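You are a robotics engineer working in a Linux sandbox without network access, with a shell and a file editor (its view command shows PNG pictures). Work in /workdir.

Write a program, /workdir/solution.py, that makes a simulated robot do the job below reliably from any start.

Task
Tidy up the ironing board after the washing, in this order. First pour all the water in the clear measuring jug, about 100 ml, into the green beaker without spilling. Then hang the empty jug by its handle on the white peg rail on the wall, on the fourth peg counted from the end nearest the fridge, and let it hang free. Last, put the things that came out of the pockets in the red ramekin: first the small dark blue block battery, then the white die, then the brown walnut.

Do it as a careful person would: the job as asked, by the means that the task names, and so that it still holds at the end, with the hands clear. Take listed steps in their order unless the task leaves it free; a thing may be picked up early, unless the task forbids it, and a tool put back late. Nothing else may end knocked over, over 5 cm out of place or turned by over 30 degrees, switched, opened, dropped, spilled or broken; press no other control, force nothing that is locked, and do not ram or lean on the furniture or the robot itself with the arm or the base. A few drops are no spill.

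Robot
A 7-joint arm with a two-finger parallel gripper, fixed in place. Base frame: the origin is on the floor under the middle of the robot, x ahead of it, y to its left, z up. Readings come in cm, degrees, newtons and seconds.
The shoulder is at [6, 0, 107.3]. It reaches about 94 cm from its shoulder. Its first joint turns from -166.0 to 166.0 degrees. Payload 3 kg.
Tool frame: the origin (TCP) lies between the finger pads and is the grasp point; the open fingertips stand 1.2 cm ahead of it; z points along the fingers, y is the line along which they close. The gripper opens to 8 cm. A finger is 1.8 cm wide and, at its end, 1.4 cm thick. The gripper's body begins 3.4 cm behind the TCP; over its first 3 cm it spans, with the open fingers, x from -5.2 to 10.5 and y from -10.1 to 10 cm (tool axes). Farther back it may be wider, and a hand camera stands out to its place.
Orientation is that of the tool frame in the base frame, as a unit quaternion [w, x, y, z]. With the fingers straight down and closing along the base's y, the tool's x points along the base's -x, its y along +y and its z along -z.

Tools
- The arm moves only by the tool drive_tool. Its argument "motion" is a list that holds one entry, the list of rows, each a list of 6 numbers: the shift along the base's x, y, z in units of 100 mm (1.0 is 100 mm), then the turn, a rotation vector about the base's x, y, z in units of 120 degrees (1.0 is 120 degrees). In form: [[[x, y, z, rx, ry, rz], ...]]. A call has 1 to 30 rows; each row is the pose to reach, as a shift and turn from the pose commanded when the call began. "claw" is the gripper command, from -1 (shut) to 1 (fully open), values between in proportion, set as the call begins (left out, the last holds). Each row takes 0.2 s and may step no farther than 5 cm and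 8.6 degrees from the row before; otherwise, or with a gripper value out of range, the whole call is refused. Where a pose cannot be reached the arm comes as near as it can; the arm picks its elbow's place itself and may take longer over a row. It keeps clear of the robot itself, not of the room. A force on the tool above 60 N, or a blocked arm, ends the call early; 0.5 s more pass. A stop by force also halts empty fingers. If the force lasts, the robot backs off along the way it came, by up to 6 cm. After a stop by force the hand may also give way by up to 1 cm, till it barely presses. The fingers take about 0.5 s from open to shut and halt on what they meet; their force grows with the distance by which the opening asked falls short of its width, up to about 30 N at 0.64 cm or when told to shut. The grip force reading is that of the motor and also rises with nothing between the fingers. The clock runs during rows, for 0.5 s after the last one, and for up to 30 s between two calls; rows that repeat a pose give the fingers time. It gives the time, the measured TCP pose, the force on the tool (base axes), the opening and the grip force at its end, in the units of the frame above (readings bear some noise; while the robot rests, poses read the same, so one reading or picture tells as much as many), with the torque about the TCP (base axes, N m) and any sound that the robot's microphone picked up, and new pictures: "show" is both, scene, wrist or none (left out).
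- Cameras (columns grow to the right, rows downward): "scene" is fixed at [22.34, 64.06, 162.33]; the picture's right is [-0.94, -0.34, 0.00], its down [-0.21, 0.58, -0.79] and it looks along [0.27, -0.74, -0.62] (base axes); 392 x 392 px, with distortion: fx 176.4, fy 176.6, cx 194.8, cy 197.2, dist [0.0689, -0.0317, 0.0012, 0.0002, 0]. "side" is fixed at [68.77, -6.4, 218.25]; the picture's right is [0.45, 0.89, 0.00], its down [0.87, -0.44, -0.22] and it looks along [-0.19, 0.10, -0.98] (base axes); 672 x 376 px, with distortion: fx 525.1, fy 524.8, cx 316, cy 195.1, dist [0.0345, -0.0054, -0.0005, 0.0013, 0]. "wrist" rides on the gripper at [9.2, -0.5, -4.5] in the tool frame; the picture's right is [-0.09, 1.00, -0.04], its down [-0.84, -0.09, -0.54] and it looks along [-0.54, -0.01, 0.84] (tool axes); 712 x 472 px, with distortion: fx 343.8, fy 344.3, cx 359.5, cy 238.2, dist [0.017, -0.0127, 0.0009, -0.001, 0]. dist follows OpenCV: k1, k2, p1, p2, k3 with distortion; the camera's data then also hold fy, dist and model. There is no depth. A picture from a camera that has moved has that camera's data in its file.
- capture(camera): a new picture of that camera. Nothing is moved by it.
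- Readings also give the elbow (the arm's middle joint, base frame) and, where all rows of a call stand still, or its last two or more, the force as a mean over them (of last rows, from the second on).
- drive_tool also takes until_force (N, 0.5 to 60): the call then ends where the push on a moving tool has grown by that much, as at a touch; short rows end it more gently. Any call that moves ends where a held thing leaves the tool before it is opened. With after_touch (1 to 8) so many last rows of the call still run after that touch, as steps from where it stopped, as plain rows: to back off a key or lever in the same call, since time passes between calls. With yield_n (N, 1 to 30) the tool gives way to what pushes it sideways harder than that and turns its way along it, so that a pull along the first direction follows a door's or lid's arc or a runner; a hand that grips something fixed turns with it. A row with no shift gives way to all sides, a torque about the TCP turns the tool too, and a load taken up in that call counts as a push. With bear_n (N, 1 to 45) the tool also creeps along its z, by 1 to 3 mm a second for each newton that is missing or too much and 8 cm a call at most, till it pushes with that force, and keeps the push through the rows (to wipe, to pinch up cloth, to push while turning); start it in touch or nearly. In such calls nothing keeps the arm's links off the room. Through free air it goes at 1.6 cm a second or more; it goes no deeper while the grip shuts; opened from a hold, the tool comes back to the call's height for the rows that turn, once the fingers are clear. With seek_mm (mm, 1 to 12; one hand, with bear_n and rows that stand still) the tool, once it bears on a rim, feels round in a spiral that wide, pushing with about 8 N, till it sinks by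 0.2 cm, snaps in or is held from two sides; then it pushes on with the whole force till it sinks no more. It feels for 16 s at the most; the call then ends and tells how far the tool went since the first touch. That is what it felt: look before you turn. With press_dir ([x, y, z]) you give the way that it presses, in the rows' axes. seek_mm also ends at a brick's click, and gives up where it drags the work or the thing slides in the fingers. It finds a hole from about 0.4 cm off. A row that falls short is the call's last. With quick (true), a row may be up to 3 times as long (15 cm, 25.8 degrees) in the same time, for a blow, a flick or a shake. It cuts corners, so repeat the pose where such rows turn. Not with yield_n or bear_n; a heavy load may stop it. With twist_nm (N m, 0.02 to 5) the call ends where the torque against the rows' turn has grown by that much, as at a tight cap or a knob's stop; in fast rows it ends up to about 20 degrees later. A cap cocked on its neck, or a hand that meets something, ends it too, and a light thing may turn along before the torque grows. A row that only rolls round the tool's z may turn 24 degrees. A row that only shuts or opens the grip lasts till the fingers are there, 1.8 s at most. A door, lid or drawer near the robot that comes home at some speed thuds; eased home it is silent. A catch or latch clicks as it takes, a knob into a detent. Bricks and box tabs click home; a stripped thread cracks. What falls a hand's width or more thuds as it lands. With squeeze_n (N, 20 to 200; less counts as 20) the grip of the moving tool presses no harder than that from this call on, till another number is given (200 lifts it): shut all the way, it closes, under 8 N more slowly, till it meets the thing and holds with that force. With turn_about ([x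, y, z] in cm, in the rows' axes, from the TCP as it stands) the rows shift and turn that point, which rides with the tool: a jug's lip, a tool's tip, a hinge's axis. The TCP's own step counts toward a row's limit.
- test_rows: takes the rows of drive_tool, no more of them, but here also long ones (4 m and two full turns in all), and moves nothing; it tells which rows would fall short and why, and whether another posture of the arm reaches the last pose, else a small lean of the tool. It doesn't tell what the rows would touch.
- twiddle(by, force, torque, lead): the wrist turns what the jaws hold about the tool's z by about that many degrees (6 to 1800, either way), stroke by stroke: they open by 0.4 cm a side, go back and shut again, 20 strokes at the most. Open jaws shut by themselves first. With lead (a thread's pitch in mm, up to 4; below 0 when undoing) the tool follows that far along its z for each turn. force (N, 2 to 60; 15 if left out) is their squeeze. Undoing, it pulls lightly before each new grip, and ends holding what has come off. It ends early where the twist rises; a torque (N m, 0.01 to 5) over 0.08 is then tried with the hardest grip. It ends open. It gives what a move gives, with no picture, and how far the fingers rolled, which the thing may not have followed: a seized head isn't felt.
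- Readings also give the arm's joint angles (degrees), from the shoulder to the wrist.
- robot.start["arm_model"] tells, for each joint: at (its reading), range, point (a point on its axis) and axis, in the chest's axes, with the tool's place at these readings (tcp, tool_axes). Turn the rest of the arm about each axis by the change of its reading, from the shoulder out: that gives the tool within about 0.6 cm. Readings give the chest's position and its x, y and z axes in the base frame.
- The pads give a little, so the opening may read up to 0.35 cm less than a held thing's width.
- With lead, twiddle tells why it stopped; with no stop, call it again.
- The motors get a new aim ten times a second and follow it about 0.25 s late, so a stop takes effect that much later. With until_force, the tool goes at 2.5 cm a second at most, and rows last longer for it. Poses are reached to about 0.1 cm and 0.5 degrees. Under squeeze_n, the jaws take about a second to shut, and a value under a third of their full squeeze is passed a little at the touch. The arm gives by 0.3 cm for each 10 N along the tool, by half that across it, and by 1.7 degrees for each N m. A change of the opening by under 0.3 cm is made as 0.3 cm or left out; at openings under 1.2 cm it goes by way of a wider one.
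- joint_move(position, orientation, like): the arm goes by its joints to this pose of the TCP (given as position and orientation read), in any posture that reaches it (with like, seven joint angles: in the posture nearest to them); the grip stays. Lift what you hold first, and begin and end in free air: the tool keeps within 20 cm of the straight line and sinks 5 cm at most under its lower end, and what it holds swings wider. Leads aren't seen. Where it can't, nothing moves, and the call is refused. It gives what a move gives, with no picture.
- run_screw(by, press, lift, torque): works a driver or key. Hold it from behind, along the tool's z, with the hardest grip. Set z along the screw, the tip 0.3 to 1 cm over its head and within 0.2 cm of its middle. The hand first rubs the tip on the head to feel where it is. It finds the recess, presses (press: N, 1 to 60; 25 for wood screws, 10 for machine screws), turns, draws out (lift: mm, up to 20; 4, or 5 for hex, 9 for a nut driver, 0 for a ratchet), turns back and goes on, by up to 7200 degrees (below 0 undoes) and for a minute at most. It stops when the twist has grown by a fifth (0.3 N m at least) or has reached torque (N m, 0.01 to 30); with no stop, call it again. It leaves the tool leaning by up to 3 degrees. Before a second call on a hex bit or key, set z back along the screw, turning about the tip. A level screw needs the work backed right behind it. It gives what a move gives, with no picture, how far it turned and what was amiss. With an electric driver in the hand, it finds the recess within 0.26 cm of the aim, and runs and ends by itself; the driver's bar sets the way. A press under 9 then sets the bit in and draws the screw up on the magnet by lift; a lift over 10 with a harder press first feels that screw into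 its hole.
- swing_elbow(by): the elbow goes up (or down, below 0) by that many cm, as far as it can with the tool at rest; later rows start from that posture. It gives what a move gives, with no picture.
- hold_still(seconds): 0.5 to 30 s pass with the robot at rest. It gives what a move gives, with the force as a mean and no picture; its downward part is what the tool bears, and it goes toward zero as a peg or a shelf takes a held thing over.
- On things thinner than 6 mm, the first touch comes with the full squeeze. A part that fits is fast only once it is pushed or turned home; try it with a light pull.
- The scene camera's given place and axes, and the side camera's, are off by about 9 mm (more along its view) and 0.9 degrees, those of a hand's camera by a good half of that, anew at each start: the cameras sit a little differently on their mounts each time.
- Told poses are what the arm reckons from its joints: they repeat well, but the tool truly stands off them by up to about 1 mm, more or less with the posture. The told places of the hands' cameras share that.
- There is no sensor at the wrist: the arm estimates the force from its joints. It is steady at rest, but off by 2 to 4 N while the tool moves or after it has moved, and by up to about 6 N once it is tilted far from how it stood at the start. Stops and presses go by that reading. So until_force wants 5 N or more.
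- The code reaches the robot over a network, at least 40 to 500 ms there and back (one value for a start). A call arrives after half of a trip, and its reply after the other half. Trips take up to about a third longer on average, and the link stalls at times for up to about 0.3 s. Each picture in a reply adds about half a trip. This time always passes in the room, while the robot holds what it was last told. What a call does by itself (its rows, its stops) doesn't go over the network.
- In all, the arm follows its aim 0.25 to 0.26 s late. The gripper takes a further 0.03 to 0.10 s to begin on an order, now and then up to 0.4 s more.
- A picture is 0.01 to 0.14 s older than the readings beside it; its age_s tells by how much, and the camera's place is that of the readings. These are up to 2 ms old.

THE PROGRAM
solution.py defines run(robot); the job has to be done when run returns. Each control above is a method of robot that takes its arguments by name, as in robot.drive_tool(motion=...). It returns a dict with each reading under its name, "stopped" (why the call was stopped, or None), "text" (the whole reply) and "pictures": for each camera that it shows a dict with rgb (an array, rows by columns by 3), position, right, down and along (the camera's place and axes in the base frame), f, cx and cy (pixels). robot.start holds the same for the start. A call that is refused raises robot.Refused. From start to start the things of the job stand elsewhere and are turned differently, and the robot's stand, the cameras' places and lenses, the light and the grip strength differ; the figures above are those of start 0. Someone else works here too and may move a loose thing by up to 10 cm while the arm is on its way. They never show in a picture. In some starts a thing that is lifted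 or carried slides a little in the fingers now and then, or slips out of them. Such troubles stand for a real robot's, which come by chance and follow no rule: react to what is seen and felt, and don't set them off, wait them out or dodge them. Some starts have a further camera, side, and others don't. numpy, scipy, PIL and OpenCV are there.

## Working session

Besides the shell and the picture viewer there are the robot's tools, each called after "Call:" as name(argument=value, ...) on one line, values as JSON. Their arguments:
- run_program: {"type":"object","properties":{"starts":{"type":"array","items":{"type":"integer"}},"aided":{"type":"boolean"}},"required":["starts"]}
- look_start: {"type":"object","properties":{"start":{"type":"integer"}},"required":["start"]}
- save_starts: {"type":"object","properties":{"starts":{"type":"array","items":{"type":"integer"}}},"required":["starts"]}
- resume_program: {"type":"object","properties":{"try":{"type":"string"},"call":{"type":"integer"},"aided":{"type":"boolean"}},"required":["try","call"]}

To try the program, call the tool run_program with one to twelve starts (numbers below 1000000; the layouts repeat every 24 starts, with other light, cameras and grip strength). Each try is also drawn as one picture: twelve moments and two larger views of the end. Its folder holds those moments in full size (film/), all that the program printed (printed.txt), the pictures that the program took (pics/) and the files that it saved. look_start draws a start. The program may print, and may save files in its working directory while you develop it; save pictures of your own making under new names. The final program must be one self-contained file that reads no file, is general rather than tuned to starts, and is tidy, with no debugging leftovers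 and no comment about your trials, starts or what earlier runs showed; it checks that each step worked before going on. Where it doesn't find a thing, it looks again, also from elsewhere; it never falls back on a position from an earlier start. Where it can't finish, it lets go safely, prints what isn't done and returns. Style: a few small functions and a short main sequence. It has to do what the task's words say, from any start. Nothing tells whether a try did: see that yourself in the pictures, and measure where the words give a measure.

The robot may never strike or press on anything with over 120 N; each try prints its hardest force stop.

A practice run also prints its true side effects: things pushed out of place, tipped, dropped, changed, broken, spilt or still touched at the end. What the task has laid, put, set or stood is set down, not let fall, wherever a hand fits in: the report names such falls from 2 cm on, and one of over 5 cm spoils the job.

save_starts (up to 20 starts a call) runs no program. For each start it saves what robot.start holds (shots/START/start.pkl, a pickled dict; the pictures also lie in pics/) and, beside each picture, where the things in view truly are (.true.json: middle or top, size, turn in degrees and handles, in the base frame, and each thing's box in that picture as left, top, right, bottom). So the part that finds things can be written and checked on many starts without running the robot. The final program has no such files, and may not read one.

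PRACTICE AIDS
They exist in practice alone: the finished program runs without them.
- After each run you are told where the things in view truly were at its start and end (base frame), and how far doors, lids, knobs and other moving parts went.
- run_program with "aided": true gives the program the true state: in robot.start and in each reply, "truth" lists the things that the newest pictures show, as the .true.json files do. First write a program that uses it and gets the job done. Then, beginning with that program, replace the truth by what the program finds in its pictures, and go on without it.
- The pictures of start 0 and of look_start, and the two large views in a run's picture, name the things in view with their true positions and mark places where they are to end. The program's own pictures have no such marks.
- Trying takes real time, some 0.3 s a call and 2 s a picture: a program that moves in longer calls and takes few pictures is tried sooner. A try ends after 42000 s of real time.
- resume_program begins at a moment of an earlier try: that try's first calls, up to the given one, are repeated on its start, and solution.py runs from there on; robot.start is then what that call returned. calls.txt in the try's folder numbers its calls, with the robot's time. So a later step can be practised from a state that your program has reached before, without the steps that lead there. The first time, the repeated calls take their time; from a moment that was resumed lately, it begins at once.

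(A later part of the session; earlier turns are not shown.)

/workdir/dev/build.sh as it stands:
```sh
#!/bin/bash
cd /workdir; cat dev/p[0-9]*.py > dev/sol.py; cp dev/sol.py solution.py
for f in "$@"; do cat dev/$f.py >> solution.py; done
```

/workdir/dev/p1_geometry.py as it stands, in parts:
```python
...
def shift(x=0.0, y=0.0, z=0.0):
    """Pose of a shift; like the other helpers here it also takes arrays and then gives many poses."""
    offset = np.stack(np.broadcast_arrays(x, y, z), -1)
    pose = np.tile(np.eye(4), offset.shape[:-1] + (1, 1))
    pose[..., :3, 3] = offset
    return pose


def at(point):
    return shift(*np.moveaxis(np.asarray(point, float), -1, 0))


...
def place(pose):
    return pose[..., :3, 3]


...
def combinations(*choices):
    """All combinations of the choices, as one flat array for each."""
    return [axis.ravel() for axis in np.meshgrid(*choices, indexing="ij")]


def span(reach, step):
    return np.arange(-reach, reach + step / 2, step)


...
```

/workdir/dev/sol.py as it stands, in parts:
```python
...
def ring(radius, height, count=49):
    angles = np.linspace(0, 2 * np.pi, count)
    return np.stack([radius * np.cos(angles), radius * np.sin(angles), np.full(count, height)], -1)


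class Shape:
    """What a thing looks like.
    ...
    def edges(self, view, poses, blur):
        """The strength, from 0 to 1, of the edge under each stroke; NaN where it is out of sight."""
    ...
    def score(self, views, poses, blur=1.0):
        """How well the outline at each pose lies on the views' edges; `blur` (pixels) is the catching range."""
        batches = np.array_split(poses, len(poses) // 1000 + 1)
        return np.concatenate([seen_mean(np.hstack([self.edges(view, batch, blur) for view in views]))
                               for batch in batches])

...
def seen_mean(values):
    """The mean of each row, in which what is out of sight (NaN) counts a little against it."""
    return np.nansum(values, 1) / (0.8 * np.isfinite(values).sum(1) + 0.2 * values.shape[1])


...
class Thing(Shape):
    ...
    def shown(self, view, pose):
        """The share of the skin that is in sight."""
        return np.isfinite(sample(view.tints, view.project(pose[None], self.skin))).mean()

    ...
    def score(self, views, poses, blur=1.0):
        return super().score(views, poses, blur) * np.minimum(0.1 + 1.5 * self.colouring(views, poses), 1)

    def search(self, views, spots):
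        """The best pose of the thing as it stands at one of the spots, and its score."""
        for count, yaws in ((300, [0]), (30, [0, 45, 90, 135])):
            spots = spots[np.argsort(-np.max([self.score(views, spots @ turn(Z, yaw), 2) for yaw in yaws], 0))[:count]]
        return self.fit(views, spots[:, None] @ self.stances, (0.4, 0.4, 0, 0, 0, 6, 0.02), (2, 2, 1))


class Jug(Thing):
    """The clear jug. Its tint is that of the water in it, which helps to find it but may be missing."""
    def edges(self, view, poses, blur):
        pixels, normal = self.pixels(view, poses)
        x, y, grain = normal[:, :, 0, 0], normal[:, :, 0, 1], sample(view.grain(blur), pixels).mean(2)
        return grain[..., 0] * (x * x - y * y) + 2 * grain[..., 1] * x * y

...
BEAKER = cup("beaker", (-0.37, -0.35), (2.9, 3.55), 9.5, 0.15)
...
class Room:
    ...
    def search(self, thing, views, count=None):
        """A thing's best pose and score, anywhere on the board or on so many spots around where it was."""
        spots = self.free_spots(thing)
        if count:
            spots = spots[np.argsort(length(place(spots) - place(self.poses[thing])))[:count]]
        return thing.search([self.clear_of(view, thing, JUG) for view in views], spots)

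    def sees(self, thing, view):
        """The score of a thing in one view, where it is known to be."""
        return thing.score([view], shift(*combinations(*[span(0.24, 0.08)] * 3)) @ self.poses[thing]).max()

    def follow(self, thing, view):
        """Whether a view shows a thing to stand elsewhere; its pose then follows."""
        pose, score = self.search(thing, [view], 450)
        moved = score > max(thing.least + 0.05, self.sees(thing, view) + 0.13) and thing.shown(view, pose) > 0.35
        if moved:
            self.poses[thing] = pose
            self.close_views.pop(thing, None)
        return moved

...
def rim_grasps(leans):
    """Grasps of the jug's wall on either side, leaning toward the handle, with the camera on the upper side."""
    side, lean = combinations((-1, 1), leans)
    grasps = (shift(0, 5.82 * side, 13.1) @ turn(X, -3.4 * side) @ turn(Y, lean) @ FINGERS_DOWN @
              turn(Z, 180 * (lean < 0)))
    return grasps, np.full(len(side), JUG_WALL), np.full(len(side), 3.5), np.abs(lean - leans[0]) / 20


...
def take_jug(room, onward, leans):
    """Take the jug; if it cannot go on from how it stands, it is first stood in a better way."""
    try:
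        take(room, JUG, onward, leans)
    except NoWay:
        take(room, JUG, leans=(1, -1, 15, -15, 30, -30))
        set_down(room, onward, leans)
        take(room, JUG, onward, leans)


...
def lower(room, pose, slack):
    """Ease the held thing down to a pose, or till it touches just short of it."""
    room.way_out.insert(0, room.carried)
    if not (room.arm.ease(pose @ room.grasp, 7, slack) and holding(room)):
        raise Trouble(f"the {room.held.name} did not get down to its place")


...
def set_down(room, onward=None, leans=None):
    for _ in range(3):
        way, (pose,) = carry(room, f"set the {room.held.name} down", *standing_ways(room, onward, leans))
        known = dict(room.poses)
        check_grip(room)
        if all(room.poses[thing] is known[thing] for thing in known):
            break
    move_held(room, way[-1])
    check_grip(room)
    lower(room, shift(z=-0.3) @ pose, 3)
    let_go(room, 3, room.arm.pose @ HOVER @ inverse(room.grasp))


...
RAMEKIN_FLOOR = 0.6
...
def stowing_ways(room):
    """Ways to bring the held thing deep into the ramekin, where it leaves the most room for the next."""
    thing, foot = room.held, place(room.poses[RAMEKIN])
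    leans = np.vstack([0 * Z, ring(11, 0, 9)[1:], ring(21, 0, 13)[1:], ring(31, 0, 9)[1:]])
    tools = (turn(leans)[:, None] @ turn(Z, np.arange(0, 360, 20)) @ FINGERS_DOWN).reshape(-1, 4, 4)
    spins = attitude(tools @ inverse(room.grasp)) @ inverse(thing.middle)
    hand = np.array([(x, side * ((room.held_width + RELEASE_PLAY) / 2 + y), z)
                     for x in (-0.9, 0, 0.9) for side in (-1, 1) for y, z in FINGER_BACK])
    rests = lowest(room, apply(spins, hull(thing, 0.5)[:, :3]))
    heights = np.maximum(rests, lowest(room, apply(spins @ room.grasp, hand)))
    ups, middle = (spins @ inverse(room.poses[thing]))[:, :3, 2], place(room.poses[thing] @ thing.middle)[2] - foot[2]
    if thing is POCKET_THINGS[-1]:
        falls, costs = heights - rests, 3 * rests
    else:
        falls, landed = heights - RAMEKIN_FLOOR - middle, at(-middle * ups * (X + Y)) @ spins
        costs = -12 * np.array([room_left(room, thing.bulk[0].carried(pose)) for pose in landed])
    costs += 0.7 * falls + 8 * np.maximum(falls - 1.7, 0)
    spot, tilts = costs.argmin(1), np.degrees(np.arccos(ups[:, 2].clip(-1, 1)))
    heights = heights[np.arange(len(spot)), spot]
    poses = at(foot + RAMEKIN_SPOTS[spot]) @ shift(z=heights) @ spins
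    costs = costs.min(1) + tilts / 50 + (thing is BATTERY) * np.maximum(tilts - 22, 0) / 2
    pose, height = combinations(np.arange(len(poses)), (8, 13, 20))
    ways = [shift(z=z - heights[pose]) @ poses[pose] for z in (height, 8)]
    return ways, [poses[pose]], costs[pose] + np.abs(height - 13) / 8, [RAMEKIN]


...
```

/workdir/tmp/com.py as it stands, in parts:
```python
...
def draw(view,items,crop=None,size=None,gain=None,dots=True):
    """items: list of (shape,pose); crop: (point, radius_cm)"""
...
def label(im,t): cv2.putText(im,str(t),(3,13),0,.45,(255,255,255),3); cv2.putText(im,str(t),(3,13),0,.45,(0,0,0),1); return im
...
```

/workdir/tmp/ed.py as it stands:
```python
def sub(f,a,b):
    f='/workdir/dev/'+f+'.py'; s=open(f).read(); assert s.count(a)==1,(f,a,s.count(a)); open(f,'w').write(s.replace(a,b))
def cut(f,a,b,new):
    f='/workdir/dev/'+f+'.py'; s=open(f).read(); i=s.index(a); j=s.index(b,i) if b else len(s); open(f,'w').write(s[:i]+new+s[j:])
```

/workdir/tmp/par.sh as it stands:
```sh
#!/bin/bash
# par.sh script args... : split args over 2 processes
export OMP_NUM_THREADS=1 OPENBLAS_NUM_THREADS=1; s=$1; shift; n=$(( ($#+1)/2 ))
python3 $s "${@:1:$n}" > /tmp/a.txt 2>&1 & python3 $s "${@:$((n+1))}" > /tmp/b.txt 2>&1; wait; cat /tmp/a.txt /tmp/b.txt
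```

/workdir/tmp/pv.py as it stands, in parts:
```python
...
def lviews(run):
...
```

Call:
run_program(starts=[0,4,10,1,6], aided=true)

```text
start 0: the program ran to its end; ended at 469 s after 224 calls; force stops 0; side effects: none; picture: runs/015_start0/film.png
truly, at the start (base frame, cm): measuring jug middle [73.6, 7.0, 95.0], turned 41.0 degrees; picnic beaker middle [35.5, 44.3, 92.5], turned 8.0 degrees; nine volt battery middle [47.3, 4.0, 89.0], turned -20.0 degrees; ramekin middle [65.6, -9.7, 89.8], turned 5.0 degrees; die middle [55.6, 21.8, 88.7], turned 73.0 degrees; walnut middle [61.2, -19.5, 89.2], turned 111.0 degrees
truly, at the end (base frame, cm): measuring jug middle [76.7, 15.9, 135.1], turned -33.0 degrees; picnic beaker middle [35.5, 44.3, 92.5], turned 8.0 degrees; nine volt battery middle [63.9, -9.9, 89.6], turned -97.0 degrees; ramekin middle [65.3, -10.0, 89.8], turned 2.0 degrees; die middle [65.5, -12.1, 89.3], turned 83.0 degrees; walnut middle [66.7, -9.1, 90.1], turned 8.0 degrees; dosing ball middle [78.4, -5.0, 90.5], turned -139.0 degrees; ironing board middle [60.1, 6.9, 43.7], turned -49.0 degrees
All done.

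start 4: the program ran to its end; ended at 410 s after 198 calls; force stops 0; side effects: none; picture: runs/015_start4/film.png
truly, at the start (base frame, cm): measuring jug middle [39.4, 57.5, 95.1], turned -62.0 degrees; picnic beaker middle [29.7, 33.5, 92.6], turned -38.0 degrees; nine volt battery middle [58.0, 38.2, 89.1], turned -39.0 degrees; ramekin middle [58.2, 30.8, 90.0], turned 22.0 degrees; die middle [55.7, 57.6, 88.7], turned -35.0 degrees; walnut middle [68.0, 30.4, 89.3], turned 78.0 degrees
truly, at the end (base frame, cm): measuring jug middle [35.0, 64.8, 135.2], turned 15.0 degrees; picnic beaker middle [29.7, 33.5, 92.6], turned -38.0 degrees; nine volt battery middle [59.8, 31.0, 89.7], turned -98.0 degrees; ramekin middle [58.5, 31.2, 90.0], turned 20.0 degrees; die middle [58.3, 33.5, 89.3], turned 176.0 degrees; walnut middle [56.9, 30.2, 89.9], turned 152.0 degrees; ironing board middle [53.9, 46.0, 43.8], turned -1.0 degrees; dosing ball middle [75.0, 51.8, 90.6], turned -91.0 degrees
All done.

start 10: the program ran to its end; ended at 468 s after 204 calls; force stops 0; side effects: none; picture: runs/015_start10/film.png
truly, at the start (base frame, cm): measuring jug middle [51.5, 34.7, 94.3], turned 33.0 degrees; picnic beaker middle [19.2, 58.0, 91.9], turned -114.0 degrees; nine volt battery middle [47.7, 14.8, 88.4], turned 53.0 degrees; ramekin middle [65.0, 25.8, 89.2], turned 75.0 degrees; die middle [61.2, 50.0, 88.0], turned -129.0 degrees; walnut middle [79.9, 26.9, 88.6], turned 77.0 degrees
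truly, at the end (base frame, cm): measuring jug middle [77.6, 33.1, 134.4], turned -28.0 degrees; picnic beaker middle [19.2, 58.0, 91.9], turned -114.0 degrees; nine volt battery middle [66.8, 25.4, 89.0], turned 77.0 degrees; ramekin middle [65.2, 25.8, 89.2], turned 76.0 degrees; die middle [64.3, 23.8, 88.6], turned -129.0 degrees; walnut middle [63.9, 27.2, 89.2], turned 35.0 degrees; dosing ball middle [72.7, 18.8, 89.8], turned -141.0 degrees; ironing board middle [54.8, 31.3, 43.0], turned -51.0 degrees
truly, parts that move: right code dial turns from 0 (shut) to 250 (open) degrees: 0 at the start, 0 to 0 on the way, 0 at the end
All done.

start 1: the program ran to its end; ended at 446 s after 201 calls; force stops 0; side effects: none; picture: runs/015_start1/film.png
truly, at the start (base frame, cm): measuring jug middle [29.9, 37.3, 94.2], turned 104.0 degrees; picnic beaker middle [27.0, 59.9, 91.7], turned -92.0 degrees; nine volt battery middle [75.8, 32.7, 88.2], turned 72.0 degrees; ramekin middle [64.4, 38.0, 89.1], turned -49.0 degrees; die middle [58.7, 55.2, 87.9], turned 146.0 degrees; walnut middle [74.0, 45.0, 88.4], turned -41.0 degrees
truly, at the end (base frame, cm): measuring jug middle [34.6, 62.6, 134.3], turned 17.0 degrees; picnic beaker middle [27.0, 59.9, 91.7], turned -92.0 degrees; nine volt battery middle [62.8, 38.1, 88.8], turned 86.0 degrees; ramekin middle [64.3, 37.9, 89.1], turned -50.0 degrees; die middle [63.0, 38.5, 91.1], turned 160.0 degrees; walnut middle [65.8, 36.6, 89.2], turned -101.0 degrees; dosing ball middle [74.0, 51.4, 89.7], turned -88.0 degrees; ironing board middle [53.1, 44.7, 42.9], turned 2.0 degrees
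All done.

start 6: the program ran to its end; ended at 435 s after 202 calls; force stops 0; side effects: none; picture: runs/015_start6/film.png
truly, at the start (base frame, cm): measuring jug middle [-0.6, 60.2, 94.7], turned -158.0 degrees; picnic beaker middle [-0.5, 44.0, 92.3], turned -20.0 degrees; nine volt battery middle [22.9, 62.5, 88.8], turned 10.0 degrees; ramekin middle [29.7, 40.9, 89.6], turned 82.0 degrees; die middle [13.8, 67.6, 88.4], turned -140.0 degrees; walnut middle [51.4, 40.1, 89.0], turned 166.0 degrees
truly, at the end (base frame, cm): measuring jug middle [29.3, 70.7, 134.8], turned 30.0 degrees; picnic beaker middle [-0.5, 44.0, 92.3], turned -20.0 degrees; nine volt battery middle [28.4, 40.9, 89.4], turned 84.0 degrees; ramekin middle [29.9, 40.7, 89.6], turned 85.0 degrees; die middle [30.1, 38.5, 89.0], turned 21.0 degrees; walnut middle [31.3, 41.4, 89.6], turned -108.0 degrees; dosing ball middle [48.2, 59.2, 90.2], turned -86.0 degrees; ironing board middle [27.6, 51.6, 43.4], turned 4.0 degrees
All done.
```

```bash
cd /workdir; for k in 0 4 10 1 6; do echo == $k; grep -h " grip \|PRINT\|cpu\|SHORT\|MOVED\|FOLL\|thud" runs/015_start$k/log.txt | sed 's/  */ /g; s/-0\. /0 /g; s/0\. /0 /g' | cut -c1-150; done
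```

```text
== 0
 89.4 v17 grip pour/take/pick_up [ 0.8 0.2 -1. ] [ 1. -1.6 -7.4] err [-0.14 -0.05 -1.15 -0.24 -1.14 -1.35]
 123.6 v18 grip pour/set_down [-0.1 -0.1 -0.1] [-0.6 -0.4 1.6] err [-0.09 -0.02 -1.22 -0.07 -0.89 -1.52]
 126.1 v19 grip pour/set_down [-0.1 0 -0.1] [-0.4 0.2 1.6] err [-0.07 0 -1.34 -0.01 -0.61 -1.5 ]
 128.8 #55 SHORT pour/set_down/lower [-0.05 -0.06 -1.61] [-0.52 0.23 0.74] [ 6.8 6.4 5.4 121. -4. 49.3 -81.1]
 159.0 v24 grip pour/take/pick_up [-0.1 0 0.1] [ 0.3 -0.5 1.2] err [-0.05 0.31 -0.03 -0.08 0.11 -0.14]
 167.1 v25 grip pour/approach [ 0.2 0.1 -0.1] [-1.5 -1.1 -2. ] err [-0.1 0.01 -0.09 -0.17 -0.28 -0.27]
 170.9 v26 grip pour/approach [-0.1 0 0.1] [-0.2 1.5 0.6] err [-0.05 -0.05 0.03 0.02 -0.14 0.07]
 191.0 v27 grip pour [0 0 0.2] [ 0.5 -0.3 -0.2] err [ 0.04 0.01 0.07 0.04 -0.23 0.07]
 228.0 v28 grip pour/set_down [ 0 0 -0.1] [0 0.3 -0.6] err [-0.04 -0.06 0.02 -0.08 -0.36 0.03]
 231.1 v29 grip pour/set_down [ 0 0 0.1] [ 0.3 -0.2 -0.5] err [-0.07 -0.01 0.16 -0.1 -0.35 0.12]
 234.6 #92 SHORT pour/set_down/lower [-0.04 0.03 -0.23] [ 0.03 -0.39 0.16] [ 6. 16.8 -7.3 106.8 34.2 69. 69.4]
 263.3 v34 grip hang/take/pick_up [0 0.2 -0.1] [-1.6 0.4 1.3] err [-0.07 -0.01 -0.01 -0.01 0.07 -0.08]
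 276.0 v35 grip hang/thread [ 0.1 0 0 ] [-0.1 -0.1 -0.5] err [ 0.01 0.03 -0.09 -0.03 0.06 -0.16]
 281.8 v36 grip hang/thread [0 0 -0.] [ 0 0 0.] err [ 0.03 0.07 -0.09 0.02 0.06 -0.12]
 332.9 v45 grip stow/take/pick_up [0 0 0.] [ 0 0 0.] err [-0.02 0.05 -0.01]
 344.5 v46 grip stow/approach [0 0 0.] [ 0 0 0.] err [-0.04 -0.01 -0.01]
 346.6 v47 grip stow/approach [0 0 0.] [ 0 0 0.] err [ 0.01 -0.03 0.03]
 386.6 v54 grip stow/take/pick_up [0 0 0.] [0 0 -0.] err [-0.31 0.05 0.04]
 399.3 v55 grip stow/approach [0 0 0.] [0 0 -0.] err [-0.35 -0.02 0.03]
 401.5 v56 grip stow/approach [0 0 0.] [0 0 -0.] err [-0.36 -0.02 0.06]
 437.7 v63 grip stow/take/pick_up [0 0 0.] [ 0 0 -0.] err [ 0.22 0.04 -0.02]
 450.6 v64 grip stow/approach [0 0 0.] [ 0 0 -0.] err [ 0.26 -0.08 -0.01]
 452.8 v65 grip stow/approach [0 0 0.] [ 0 0 -0.] err [ 0.26 0.01 -0.01]
 469.1 PRINT All done.
 469.1 cpu 171 MB 565
== 4
 98.2 v17 grip pour/take/pick_up [-0.2 0 0.3] [ 0.3 -0.8 -0.8] err [-0.15 -0.29 0.03 -0.13 -0.12 -0.14]
 114.4 v18 grip pour/approach [ 0.2 0 -0.2] [0.9 0.4 0.2] err [-0.14 -0.09 -0.12 -0.16 -0.05 -0.24]
 118.5 v19 grip pour/approach [ 0.1 -0.1 -0.1] [0.1 0.7 0.4] err [-0.02 0.06 -0.17 -0.09 0.19 -0.17]
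 138.5 v20 grip pour [0 0.1 0.1] [ 0.3 -0.4 0.1] err [-0.09 0.02 -0.02 -0.11 0.13 -0.1 ]
 172.4 v21 grip pour/set_down [-0.1 -0.2 -0.2] [0 0.7 -0.7] err [-0.07 0.09 -0.22 -0.13 0.08 -0.23]
 175.8 v22 grip pour/set_down [0 0.1 0.1] [0.1 0 0.2] err [0 0.02 -0.21 -0.1 0.01 -0.11]
 179.1 #69 SHORT pour/set_down/lower [-0.01 -0.01 -0.35] [-0.1 0.01 0.33] [ 46.6 13.1 -6.2 111.9 34.9 64.1 55. ]
 209.3 v27 grip hang/take/pick_up [0 0.2 0 ] [-1.1 0.4 0.4] err [ 0.01 0.06 -0.21 0.03 0.03 -0.29]
 221.3 v28 grip hang/thread [ 0 0 -0.1] [-0.1 -0.1 -0.4] err [-0.1 0.21 -0.27 -0.11 0.18 -0.25]
 227.3 v29 grip hang/thread [ 0 0 -0.] [0 0.1 0.1] err [-0.16 0.15 -0.17 -0.13 0.17 -0.26]
 276.6 v38 grip stow/take/pick_up [0 0 0.] [ 0 0 -0.] err [-0.05 -0.03 -0.12]
 287.9 v39 grip stow/approach [0 0 0.] [ 0 0 -0.] err [-0.05 0.02 -0.08]
 290.1 v40 grip stow/approach [0 0 0.] [ 0 0 -0.] err [-0.1 0.06 -0.13]
 327.6 v47 grip stow/take/pick_up [0 0 0.] [0 0 0.] err [-0.04 0.02 -0.01]
 343.9 v48 grip stow/approach [0 0 0.] [0 0 0.] err [ 0.04 0.05 -0.08]
 345.6 v49 grip stow/approach [0 0 0.] [0 0 0.] err [ 0.02 0.05 -0.06]
 380.9 v56 grip stow/take/pick_up [ 0 0 0.] [0 0 0.] err [-0.15 0.01 -0.21]
 391.4 v57 grip stow/approach [ 0 0 0.] [0 0 0.] err [-0.06 0.06 -0.11]
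 393.6 v58 grip stow/approach [ 0 0 0.] [0 0 0.] err [-0.13 0 -0.13]
 409.9 PRINT All done.
 409.9 cpu 80 MB 411
== 10
 111.1 v17 grip pour/take/pick_up [ 0.2 -0.1 0.1] [1. 0.2 0.7] err [ 0.13 0.04 -0.06 0.07 0.21 -0.08]
 123.0 v18 grip pour/approach [-0.2 0 -0.1] [ 1. 2.3 -1.3] err [-0.01 0.03 -0.13 0.05 0.19 -0.13]
 127.8 v19 grip pour/approach [0 0 0.] [-0.1 0.1 -0.1] err [ 0.02 0.01 -0.15 0.05 0.11 -0.16]
 135.3 v20 grip pour/approach [-0.1 0 -0.1] [0 0.2 -0.6] err [-0.02 0.01 -0.17 0.01 0.05 -0.11]
 140.0 v21 grip pour/approach [ 0 0 -0.] [ 0.2 -0.1 0.1] err [0 -0.02 -0.19 -0.03 0.08 -0.17]
 161.0 v22 grip pour [0 0 0.1] [-0.1 0 0.2] err [ 0.03 0.02 -0.16 0.03 0.12 -0.09]
 201.6 v23 grip pour/set_down [ 0.1 0 0.1] [-0.3 0.2 1. ] err [ 0.04 0.09 -0.02 0 0.3 -0.03]
 205.8 v24 grip pour/set_down [0 0 0.] [ 0.2 -0.1 0.2] err [ 0.03 0.03 -0.02 0.01 0.26 -0.09]
 246.7 v29 grip hang/take/pick_up [0.1 0.2 0 ] [-1.2 0.1 -0.1] err [-0.06 0.06 -0.1 -0.08 0.06 -0.1 ]
 259.7 v30 grip hang/thread [ 0.1 0 -0.1] [0 0.1 0.1] err [-0.03 0.09 -0.16 -0.1 0.05 -0.24]
 266.5 v31 grip hang/thread [0 0 -0.1] [-0.1 -0.1 0 ] err [-0.05 0.13 -0.24 -0.03 0.1 -0.3 ]
 317.9 v40 grip stow/take/pick_up [ 0 0 -0.] [0 0 0.] err [ 0.12 0.01 -0.09]
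 328.3 v41 grip stow/approach [ 0 0 -0.] [0 0 0.] err [ 0.1 -0.01 -0.37]
 331.1 v42 grip stow/approach [ 0 0 -0.] [0 0 0.] err [ 0.1 -0.04 -0.33]
 373.5 v49 grip stow/take/pick_up [0 0 0.] [0 0 0.] err [-0.02 0.13 -0.18]
 385.1 v50 grip stow/approach [0 0 0.] [0 0 0.] err [-0.03 0.09 -0.14]
 387.9 v51 grip stow/approach [0 0 0.] [0 0 0.] err [-0.04 0.13 -0.15]
 435.1 v58 grip stow/take/pick_up [0 0 0.] [ 0 0 -0.] err [-0.12 0.38 0.11]
 443.1 v59 grip stow/approach [0 0 0.] [ 0 0 -0.] err [-0.14 0.35 0.07]
 445.7 v60 grip stow/approach [0 0 0.] [ 0 0 -0.] err [-0.14 0.26 0.07]
 467.7 PRINT All done.
 467.7 cpu 89 MB 424
== 1
 105.9 v17 grip pour/take/pick_up [0 0.2 0 ] [-1.4 1. 0.3] err [ 0.05 -0.07 0.07 -0.01 -0.1 0.13]
 114.5 v18 grip pour/approach [ 0 0 -0.1] [ 0.2 -0.1 -0.1] err [ 0.03 -0.05 -0.03 0.04 -0.14 0.01]
 119.3 v19 grip pour/approach [ 0.1 0 -0.1] [-0.4 -0.3 -0.2] err [-0.02 -0.05 -0.04 -0.01 -0.2 0.01]
 139.9 v20 grip pour [0 0 0.2] [ 0.7 -0.1 -0.5] err [ 0.05 -0.02 0.04 0.03 -0.25 0.01]
 180.1 v21 grip pour/set_down [-0.1 0 -0.1] [-0.7 0.3 0.2] err [-0.02 -0.05 0.03 0.03 -0.16 0.03]
 183.9 v22 grip pour/set_down [ 0 -0.1 0 ] [-0.1 -0.5 -0.4] err [-0.02 -0.04 0.06 -0.06 -0.19 -0.04]
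 187.8 #70 SHORT pour/set_down/lower [-0.06 -0.06 -0.32] [0.27 0.24 0.05] [ 50.3 19.4 -22.2 107.1 43.9 59.6 82.1]
 221.1 v27 grip hang/take/pick_up [ 0 0.2 -0.1] [-1.5 0.3 0.1] err [ 0.06 0.05 -0.09 0 0.11 -0.06]
 237.3 v28 grip hang/thread [ 0.1 0 -0.1] [ 0 -0.1 -0.1] err [ 0.05 0.08 -0.15 -0.04 0.05 -0.2 ]
 243.6 v29 grip hang/thread [0 0.1 0 ] [ 0.1 0 0.1] err [-0.03 0.04 -0.12 -0.01 0.1 -0.19]
 302.3 v38 grip stow/take/pick_up [ 0 0 0.] [0 0 -0.] err [-0.07 -0.06 0.06]
 312.0 v39 grip stow/approach [ 0 0 0.] [0 0 -0.] err [-0.06 -0.06 0.06]
 314.6 v40 grip stow/approach [ 0 0 0.] [0 0 -0.] err [-0.03 0.04 0.07]
 359.4 v47 grip stow/take/pick_up [0 0 0.] [0 0 0.] err [-0.03 0.1 0.17]
 369.3 v48 grip stow/approach [0 0 0.] [0 0 0.] err [0 0.14 0.06]
 372.0 v49 grip stow/approach [0 0 0.] [0 0 0.] err [-0.04 0.18 0.09]
 375.9 #163 SHORT stow/lower [-0.06 0 -0.71] [-0.11 0.02 -0.08] [ 46.9 34.6 -15.5 93.1 10.9 53.7 47.4]
 413.1 v56 grip stow/take/pick_up [0 0 0.] [0 0 -0.] err [ 0 -0.07 0.02]
 424.4 v57 grip stow/approach [0 0 0.] [0 0 -0.] err [ 0.08 -0.16 0.07]
 427.1 v58 grip stow/approach [0 0 0.] [0 0 -0.] err [ 0.03 -0.07 0.04]
 445.8 PRINT All done.
 445.8 cpu 82 MB 415
== 6
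 111.1 v17 grip pour/take/pick_up [0 0.1 0.1] [0.4 0.4 0.1] err [ 0.05 0.19 0 -0.02 0.15 0.03]
 117.9 v18 grip pour/approach [ 0.1 0.1 -0.1] [-0.9 0 -0.7] err [ 0.06 -0.05 0 0.06 -0.14 0.03]
 122.3 v19 grip pour/approach [0 0 0.] [ 0.2 -0.1 -0.6] err [ 0.02 -0.08 -0.03 -0.02 -0.25 -0.01]
 142.5 v20 grip pour [ 0.1 -0.1 0.1] [-0.1 -1. -0.9] err [-0.05 -0.09 -0.05 -0.04 -0.37 -0.13]
 181.4 v21 grip pour/set_down [ 0 0 0.] [-0.6 0.6 0.1] err [ 0.08 -0.08 0.07 -0.03 -0.31 -0.06]
 185.0 v22 grip pour/set_down [0 0.1 0 ] [ 0.3 0 -0.2] err [ 0.02 -0.16 0.07 -0.01 -0.42 0.05]
 221.9 v27 grip hang/take/pick_up [ 0 0.2 -0.1] [-0.8 0.3 0.1] err [ 0.02 0.05 -0.1 0.06 0.06 -0.19]
 235.3 v28 grip hang/thread [ 0 0 -0.] [-0.1 0.1 -0.2] err [ 0.02 -0.01 -0.12 -0.08 0.05 -0.17]
 241.4 v29 grip hang/thread [ 0 0 -0.] [-0.1 0 -0.2] err [-0.03 0.05 -0.14 0.01 0.05 -0.24]
 296.7 v38 grip stow/take/pick_up [0 0 0.] [ 0 0 -0.] err [ 0.01 -0.06 -0.05]
 306.1 v39 grip stow/approach [0 0 0.] [ 0 0 -0.] err [-0.08 0.01 -0.05]
 308.1 v40 grip stow/approach [0 0 0.] [ 0 0 -0.] err [-0.05 0.02 -0.02]
 350.5 v47 grip stow/take/pick_up [ 0 0 0.] [0 0 -0.] err [-0.01 0.06 0.01]
 361.1 v48 grip stow/approach [ 0 0 0.] [0 0 -0.] err [0.01 0.03 0.05]
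 363.2 v49 grip stow/approach [ 0 0 0.] [0 0 -0.] err [-0.01 0.05 0.02]
 403.4 v56 grip stow/take/pick_up [0 0 0.] [0 0 -0.] err [-0.17 0.03 0.07]
 415.1 v57 grip stow/approach [0 0 0.] [0 0 -0.] err [-0.17 0.02 0.04]
 417.6 v58 grip stow/approach [0 0 0.] [0 0 -0.] err [-0.15 0.01 0.02]
 434.4 PRINT All done.
 434.4 cpu 77 MB 422
```

View /workdir/runs/015_start0/film.png

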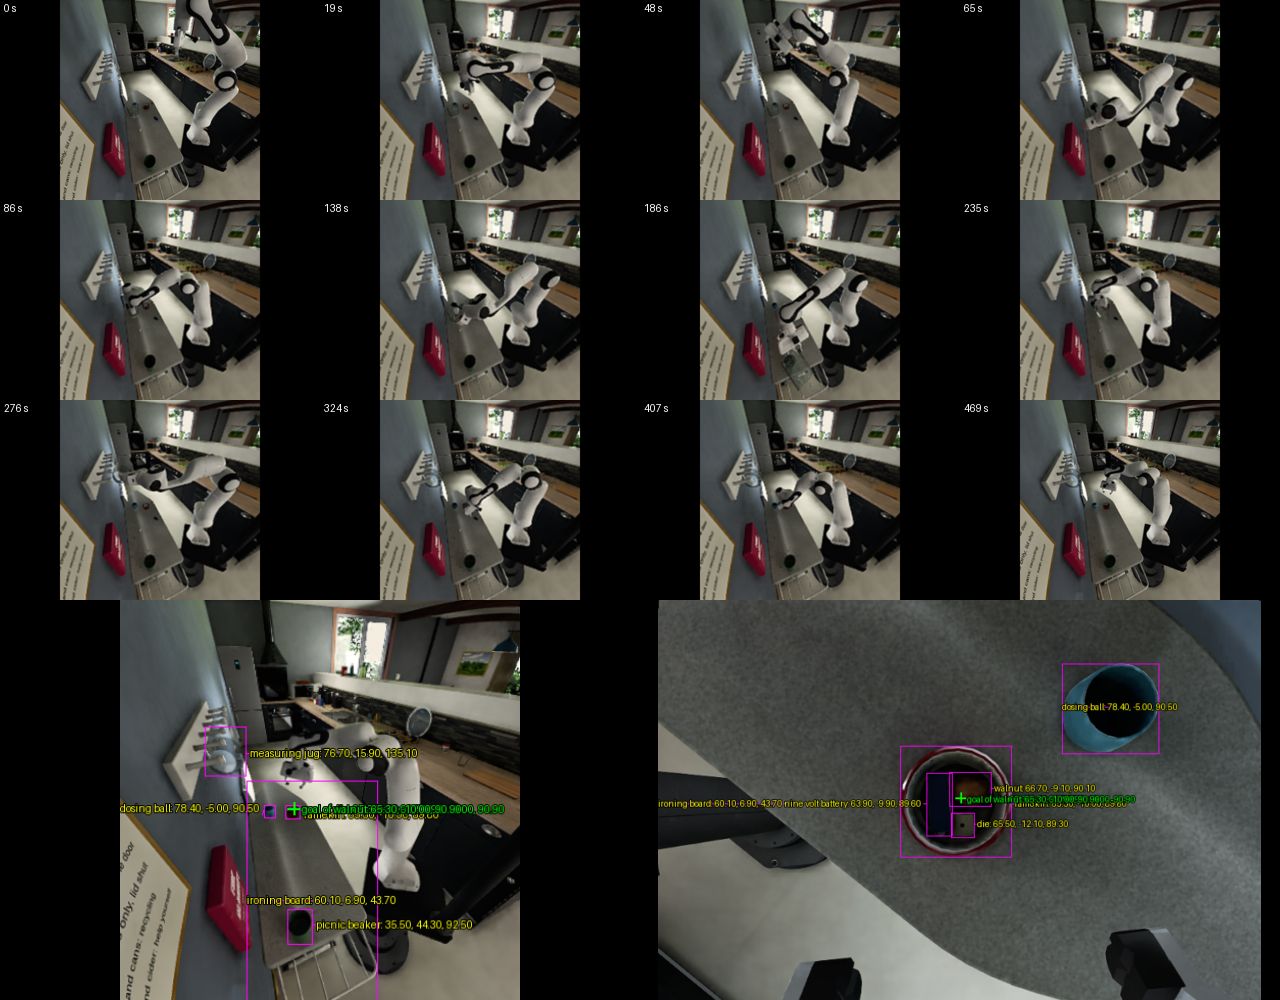

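```bash
cd /workdir; grep -h "beaker" runs/015_start10/log.txt | cut -c1-150; grep -h "still beaker" runs/015_start*/log.txt | cut -c1-100; python3 tmp/pv.py 015_start10 18 19 22 015_start0 17
```

```text
  29.4 v6 x4 beaker [19.24 58.28 87.18] -44 s 0.58 c 0.55 err [0.04 0.28 0.03]
  77.7 v12 x2 beaker [19.36 58.27 87.18] -26 s 0.60 c 0.70 err [0.16 0.27 0.03]
 111.1 way the beaker 1.7
 123.0 v18 x1 beaker [19.25 58.21 87.18] -59 s 0.63 c 0.58 err [0.05 0.21 0.03]
 123.0 v18 still beaker True shown 1.00 sees 0.59
 127.8 v19 x1 beaker [19.06 58.32 87.18] -34 s 0.17 c 0.17 err [-0.14  0.32  0.03]
 127.8 v19 still beaker False shown 0.36 sees 0.12
 133.2 way the beaker 1.5
 135.3 v20 x1 beaker [19.25 58.19 87.18] -37 s 0.61 c 0.56 err [0.05 0.19 0.03]
 135.3 v20 still beaker True shown 1.00 sees 0.58
 140.0 v21 x1 beaker [18.74 58.1  87.18] -42 s 0.19 c 0.19 err [-0.46  0.1   0.03]
 140.0 v21 still beaker True shown 0.36 sees 0.13
 167.1 v25 still beaker True shown 1.00 sees 0.62
 170.9 v26 still beaker True shown 0.46 sees 0.20
 114.5 v18 still beaker True shown 1.00 sees 0.52
 119.3 v19 still beaker True shown 0.18 sees 0.13
 123.0 v18 still beaker True shown 1.00 sees 0.59
 127.8 v19 still beaker False shown 0.36 sees 0.12
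 135.3 v20 still beaker True shown 1.00 sees 0.58
 140.0 v21 still beaker True shown 0.36 sees 0.13
 114.4 v18 still beaker True shown 1.00 sees 0.67
 118.5 v19 still beaker True shown 0.38 sees 0.28
 117.9 v18 still beaker True shown 1.00 sees 0.65
 122.3 v19 still beaker True shown 0.26 sees 0.21
```

View /workdir/tmp/o.png

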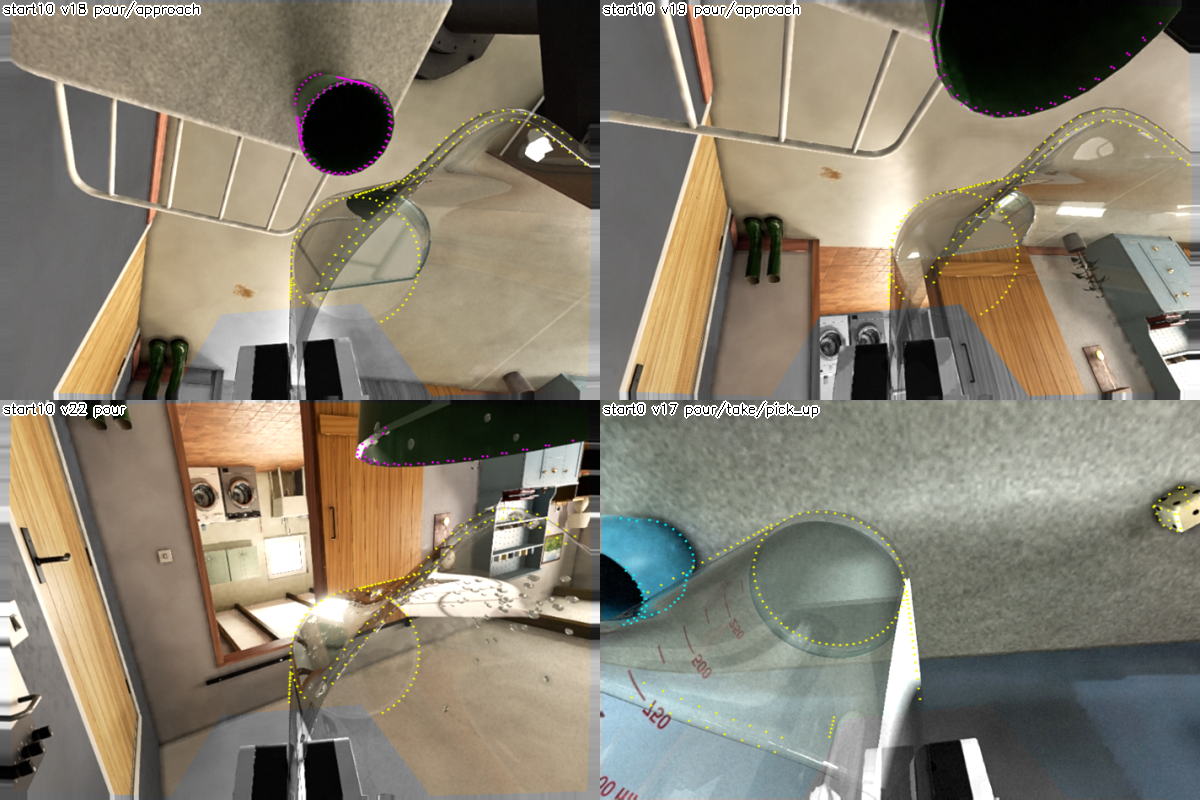

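```bash
cd /workdir; cat > tmp/t37.py <<'E'
from pv import *
J=shift(*combinations(*[span(0.24, 0.08)] * 3))
for r in sys.argv[1:]:
    V=lviews(r); ks=[k for k,l in enumerate(V.L) if l['tag']=='pour/approach']; v=V[ks[-1]]; p=v.l['poses']['beaker']
    D=[at(x)@p for d in (2,4,7) for x in ring(d,0,7)[1:]]
    f=lambda q:Shape.score(BEAKER,[v],J@q).max(); g=lambda q:seen_mean(Jug.edges(BEAKER,v,J@q,1.5)).max()
    print(r,f'shown {BEAKER.shown(v,p):.2f} edges {f(p):.2f} > {max(map(f,D)):.2f} {np.median(list(map(f,D))):.2f} grain {g(p):.2f} > {max(map(g,D)):.2f}')
E
tmp/par.sh tmp/t37.py 011_start{2,5,8,9} 014_start{3,4,9,10,11,12} 015_start{0,1,4,6,10}
```

```text
011_start2 shown 0.18 edges 0.37 > 0.18 0.11 grain 0.51 > 0.17
011_start5 shown 0.00 edges 0.00 > 0.19 0.00 grain 0.00 > 0.19
011_start8 shown 0.36 edges 0.36 > 0.17 0.11 grain 0.58 > 0.17
011_start9 shown 0.69 edges 0.53 > 0.23 0.18 grain 0.69 > 0.20
014_start3 shown 0.49 edges 0.38 > 0.28 0.16 grain 0.47 > 0.32
014_start4 shown 0.44 edges 0.45 > 0.23 0.14 grain 0.70 > 0.19
014_start9 shown 0.51 edges 0.48 > 0.24 0.17 grain 0.65 > 0.25
014_start10 shown 0.38 edges 0.41 > 0.20 0.11 grain 0.60 > 0.27
014_start11 shown 0.56 edges 0.51 > 0.25 0.15 grain 0.72 > 0.24
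014_start12 shown 0.38 edges 0.38 > 0.17 0.10 grain 0.59 > 0.18
015_start0 shown 0.46 edges 0.40 > 0.20 0.11 grain 0.54 > 0.20
015_start1 shown 0.18 edges 0.31 > 0.16 0.08 grain 0.48 > 0.20
015_start4 shown 0.38 edges 0.45 > 0.23 0.13 grain 0.72 > 0.24
015_start6 shown 0.26 edges 0.40 > 0.22 0.12 grain 0.60 > 0.20
015_start10 shown 0.36 edges 0.44 > 0.20 0.11 grain 0.62 > 0.24
```

```bash
cd /workdir; cat > tmp/e.py <<'E'
from ed import *
cut('p5_room','    def sees(','    def follow','''    def sees(self, thing, view):
        """The score of a thing where it is known to be; sharp edges count even where it is too dark for tints."""
        poses = shift(*combinations(*[span(0.24, 0.08)] * 3)) @ self.poses[thing]
        return max(thing.score([view], poses).max(), Shape.score(thing, [view], poses).max() - 0.18)

''')
sub('p6_hands','np.abs(lean - leans[0]) / 20','(30 - np.abs(lean)) / 15')
sub('p6_hands','leans=(1, -1, 15, -15, 30, -30)','leans=(-30, -15, -1, 1, 15, 30)')
sub('p6_hands','lower(room, shift(z=-0.3) @ pose, 3)','lower(room, shift(z=-1.2) @ pose, 4)')
sub('p7_job','''for pose in landed])
''','''for pose in landed])
        costs += 20 * (rests - RAMEKIN_FLOOR - middle > 1.6)
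''')
E
python3 tmp/e.py; dev/build.sh wrap; cat > tmp/sum.sh <<'E'
#!/bin/bash
# sum.sh NNN : short digest of the logs of a run
for d in /workdir/runs/$1_start*; do echo "== ${d##*/} $(tail -1 $d/log.txt)"; python3 - $d <<'P'
import sys,re,numpy as np
for l in open(sys.argv[1]+'/log.txt'):
    l=re.sub(r' +',' ',l.rstrip()); A=[np.array(x.split(),float) for x in re.findall(r'\[([-\d\. ]+)\]',l)]
    if ' grip ' in l:
        if np.abs(A[0]).max()>.45 or np.abs(A[1]).max()>3 or len(A)>2 and np.abs(A[2][[0,2,-3,-1]]).max()>.4: print(l[:150])
    elif 'SHORT' in l:
        if 'set_down/lower' not in l or abs(A[0][2]+1.2)>.7: print(l[:90])
    elif re.search('PRINT(?! All)|MOVED|FOLL|thud|Error|still \w+ False',l): print(l[:150])
    elif ' still ' in l:
        sh,se=float(l.split()[-3]),float(l.split()[-1])
        if se<(.35 if 'jug' in l else .22) and sh>.25 or sh<.25 and 'beaker' not in l: print(l)
P
done
E
chmod +x tmp/sum.sh
```

```text
(no output)
```

Call:
run_program(starts=[7,13,14,15,16,17], aided=true)

```text
start 7: the program ran to its end; ended at 535 s after 287 calls; force stops 0; side effects: none; picture: runs/016_start7/film.png
truly, at the start (base frame, cm): measuring jug middle [39.0, 50.9, 94.7], turned 83.0 degrees; picnic beaker middle [17.9, 33.2, 92.2], turned -116.0 degrees; nine volt battery middle [48.1, 35.5, 88.7], turned 114.0 degrees; ramekin middle [67.3, 51.2, 89.5], turned -7.0 degrees; die middle [57.9, 45.8, 88.3], turned -65.0 degrees; walnut middle [68.1, 32.0, 88.9], turned -131.0 degrees
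truly, at the end (base frame, cm): measuring jug middle [34.9, 64.7, 134.7], turned 31.0 degrees; picnic beaker middle [17.9, 33.2, 92.2], turned -116.0 degrees; nine volt battery middle [68.9, 50.7, 89.3], turned 59.0 degrees; ramekin middle [68.0, 51.3, 89.5], turned -8.0 degrees; die middle [68.7, 53.5, 88.9], turned -122.0 degrees; walnut middle [66.2, 51.1, 89.5], turned -93.0 degrees; dosing ball middle [79.3, 53.8, 90.2], turned -87.0 degrees; ironing board middle [58.6, 46.8, 43.4], turned 3.0 degrees
Trouble: the battery did not get down to its place.
Trouble: the battery did not get down to its place.
All done.

start 13: the program ran to its end; ended at 431 s after 197 calls; force stops 0; side effects: none; picture: runs/016_start13/film.png
truly, at the start (base frame, cm): measuring jug middle [23.9, 47.7, 95.9], turned -112.0 degrees; picnic beaker middle [12.8, 70.5, 93.4], turned 143.0 degrees; nine volt battery middle [55.6, 41.0, 90.0], turned 80.0 degrees; ramekin middle [45.4, 27.3, 90.8], turned 31.0 degrees; die middle [50.6, 33.3, 89.5], turned -22.0 degrees; walnut middle [55.7, 27.8, 90.2], turned -128.0 degrees
truly, at the end (base frame, cm): measuring jug middle [60.3, 54.5, 135.9], turned 108.0 degrees; picnic beaker middle [12.8, 70.5, 93.4], turned 143.0 degrees; nine volt battery middle [46.5, 26.1, 90.6], turned 37.0 degrees; ramekin middle [45.6, 27.3, 90.8], turned 35.0 degrees; die middle [43.8, 26.3, 90.1], turned 43.0 degrees; walnut middle [44.9, 28.8, 90.8], turned -155.0 degrees; dosing ball middle [61.6, 35.0, 91.4], turned -135.0 degrees; ironing board middle [42.4, 45.5, 44.6], turned -45.0 degrees
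All done.

start 14: the program ran to its end; ended at 502 s after 226 calls; force stops 0; side effects: none; picture: runs/016_start14/film.png
truly, at the start (base frame, cm): measuring jug middle [9.2, 36.2, 96.1], turned -155.0 degrees; picnic beaker middle [3.8, 54.5, 93.6], turned 127.0 degrees; nine volt battery middle [34.1, 35.9, 90.1], turned 33.0 degrees; ramekin middle [58.7, 40.1, 90.9], turned 124.0 degrees; die middle [42.5, 55.9, 89.7], turned 170.0 degrees; walnut middle [60.8, 31.9, 90.3], turned -43.0 degrees
truly, at the end (base frame, cm): measuring jug middle [40.3, 61.7, 136.2], turned 15.0 degrees; picnic beaker middle [3.8, 54.5, 93.6], turned 127.0 degrees; nine volt battery middle [60.3, 39.7, 90.7], turned 61.0 degrees; ramekin middle [59.2, 40.4, 90.9], turned 121.0 degrees; die middle [59.5, 42.6, 90.3], turned -41.0 degrees; walnut middle [57.6, 40.3, 90.8], turned -89.0 degrees; dosing ball middle [64.2, 49.1, 91.6], turned -90.0 degrees; ironing board middle [43.1, 43.1, 44.7], turned 0.0 degrees
All done.

start 15: the program ran to its end; ended at 493 s after 210 calls; force stops 0; side effects: none; picture: runs/016_start15/film.png
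truly, at the start (base frame, cm): measuring jug middle [29.9, 47.8, 95.3], turned -39.0 degrees; picnic beaker middle [6.7, 52.4, 92.8], turned 147.0 degrees; nine volt battery middle [66.9, 28.4, 89.3], turned -71.0 degrees; ramekin middle [57.6, 35.6, 90.2], turned -5.0 degrees; die middle [28.1, 34.2, 89.0], turned 146.0 degrees; walnut middle [63.7, 56.9, 89.5], turned -115.0 degrees
truly, at the end (base frame, cm): measuring jug middle [37.5, 65.7, 135.4], turned 17.0 degrees; picnic beaker middle [6.7, 52.4, 92.8], turned 147.0 degrees; nine volt battery middle [56.3, 35.0, 89.9], turned -46.0 degrees; ramekin middle [57.3, 35.7, 90.2], turned -4.0 degrees; die middle [56.4, 37.9, 89.7], turned 109.0 degrees; walnut middle [58.8, 36.7, 90.2], turned -86.0 degrees; dosing ball middle [64.5, 50.0, 90.8], turned -90.0 degrees; ironing board middle [43.4, 44.1, 44.0], turned 0.0 degrees
All done.

start 16: the program ran to its end; ended at 411 s after 214 calls; force stops 0; side effects: none; picture: runs/016_start16/film.png
truly, at the start (base frame, cm): measuring jug middle [54.1, 36.5, 96.1], turned -159.0 degrees; picnic beaker middle [23.0, 24.5, 93.6], turned 19.0 degrees; nine volt battery middle [55.0, 23.0, 90.2], turned -90.0 degrees; ramekin middle [62.7, 54.8, 91.0], turned -174.0 degrees; die middle [77.0, 30.6, 89.8], turned -30.0 degrees; walnut middle [76.0, 34.9, 90.4], turned 104.0 degrees
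truly, at the end (base frame, cm): measuring jug middle [41.5, 58.2, 136.2], turned 16.0 degrees; picnic beaker middle [23.0, 24.5, 93.6], turned 19.0 degrees; nine volt battery middle [64.1, 55.5, 90.8], turned -61.0 degrees; ramekin middle [63.0, 55.0, 91.0], turned -174.0 degrees; die middle [61.5, 56.3, 90.4], turned 30.0 degrees; walnut middle [62.1, 53.6, 91.0], turned 20.0 degrees; dosing ball middle [77.2, 45.2, 91.6], turned -91.0 degrees; ironing board middle [56.1, 39.5, 44.8], turned -1.0 degrees
All done.

start 17: the program ran to its end; ended at 407 s after 204 calls; force stops 0; side effects: none; picture: runs/016_start17/film.png
truly, at the start (base frame, cm): measuring jug middle [45.1, 39.0, 94.9], turned 44.0 degrees; picnic beaker middle [13.0, 57.5, 92.5], turned 145.0 degrees; nine volt battery middle [60.4, 36.7, 89.0], turned 128.0 degrees; ramekin middle [56.0, 61.6, 89.8], turned 162.0 degrees; die middle [64.5, 65.0, 88.7], turned -116.0 degrees; walnut middle [75.4, 42.5, 89.2], turned 104.0 degrees
truly, at the end (base frame, cm): measuring jug middle [40.0, 66.6, 135.1], turned 17.0 degrees; picnic beaker middle [13.0, 57.5, 92.5], turned 145.0 degrees; nine volt battery middle [56.9, 62.7, 89.6], turned 135.0 degrees; ramekin middle [56.0, 61.9, 89.8], turned 159.0 degrees; die middle [54.0, 61.9, 89.3], turned -159.0 degrees; walnut middle [56.4, 59.9, 90.0], turned -95.0 degrees; ironing board middle [58.5, 48.3, 43.6], turned 0.0 degrees; dosing ball middle [79.6, 54.4, 90.4], turned -90.0 degrees
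All done.
```

```bash
cd /workdir; sed -i "s/re.search('PRINT/re.search(r'PRINT/" tmp/sum.sh; cat > tmp/t30.py <<'E'
from pv import *
ims=[]
for r in sys.argv[1:]:
    V=lviews(r); ks=[k for k,l in enumerate(V.L) if 'check_hanging' in l['tag']]
    for k in ks[:2]: ims.append(label(cv2.resize(draw(V[k],[]),(450,300),interpolation=cv2.INTER_AREA),f'{r} {k}'))
    v=V[len(V)-1]; ims.append(draw(v,[],crop=(place(v.l['poses']['ramekin'])+2*Z,6),size=300))
cv2.imwrite('tmp/o.png',np.vstack([np.hstack(ims[i:i+3]) for i in range(0,len(ims),3)])[...,::-1])
E
python3 tmp/t30.py 016_start13 016_start7 016_start15
```

```text
(no output)
```

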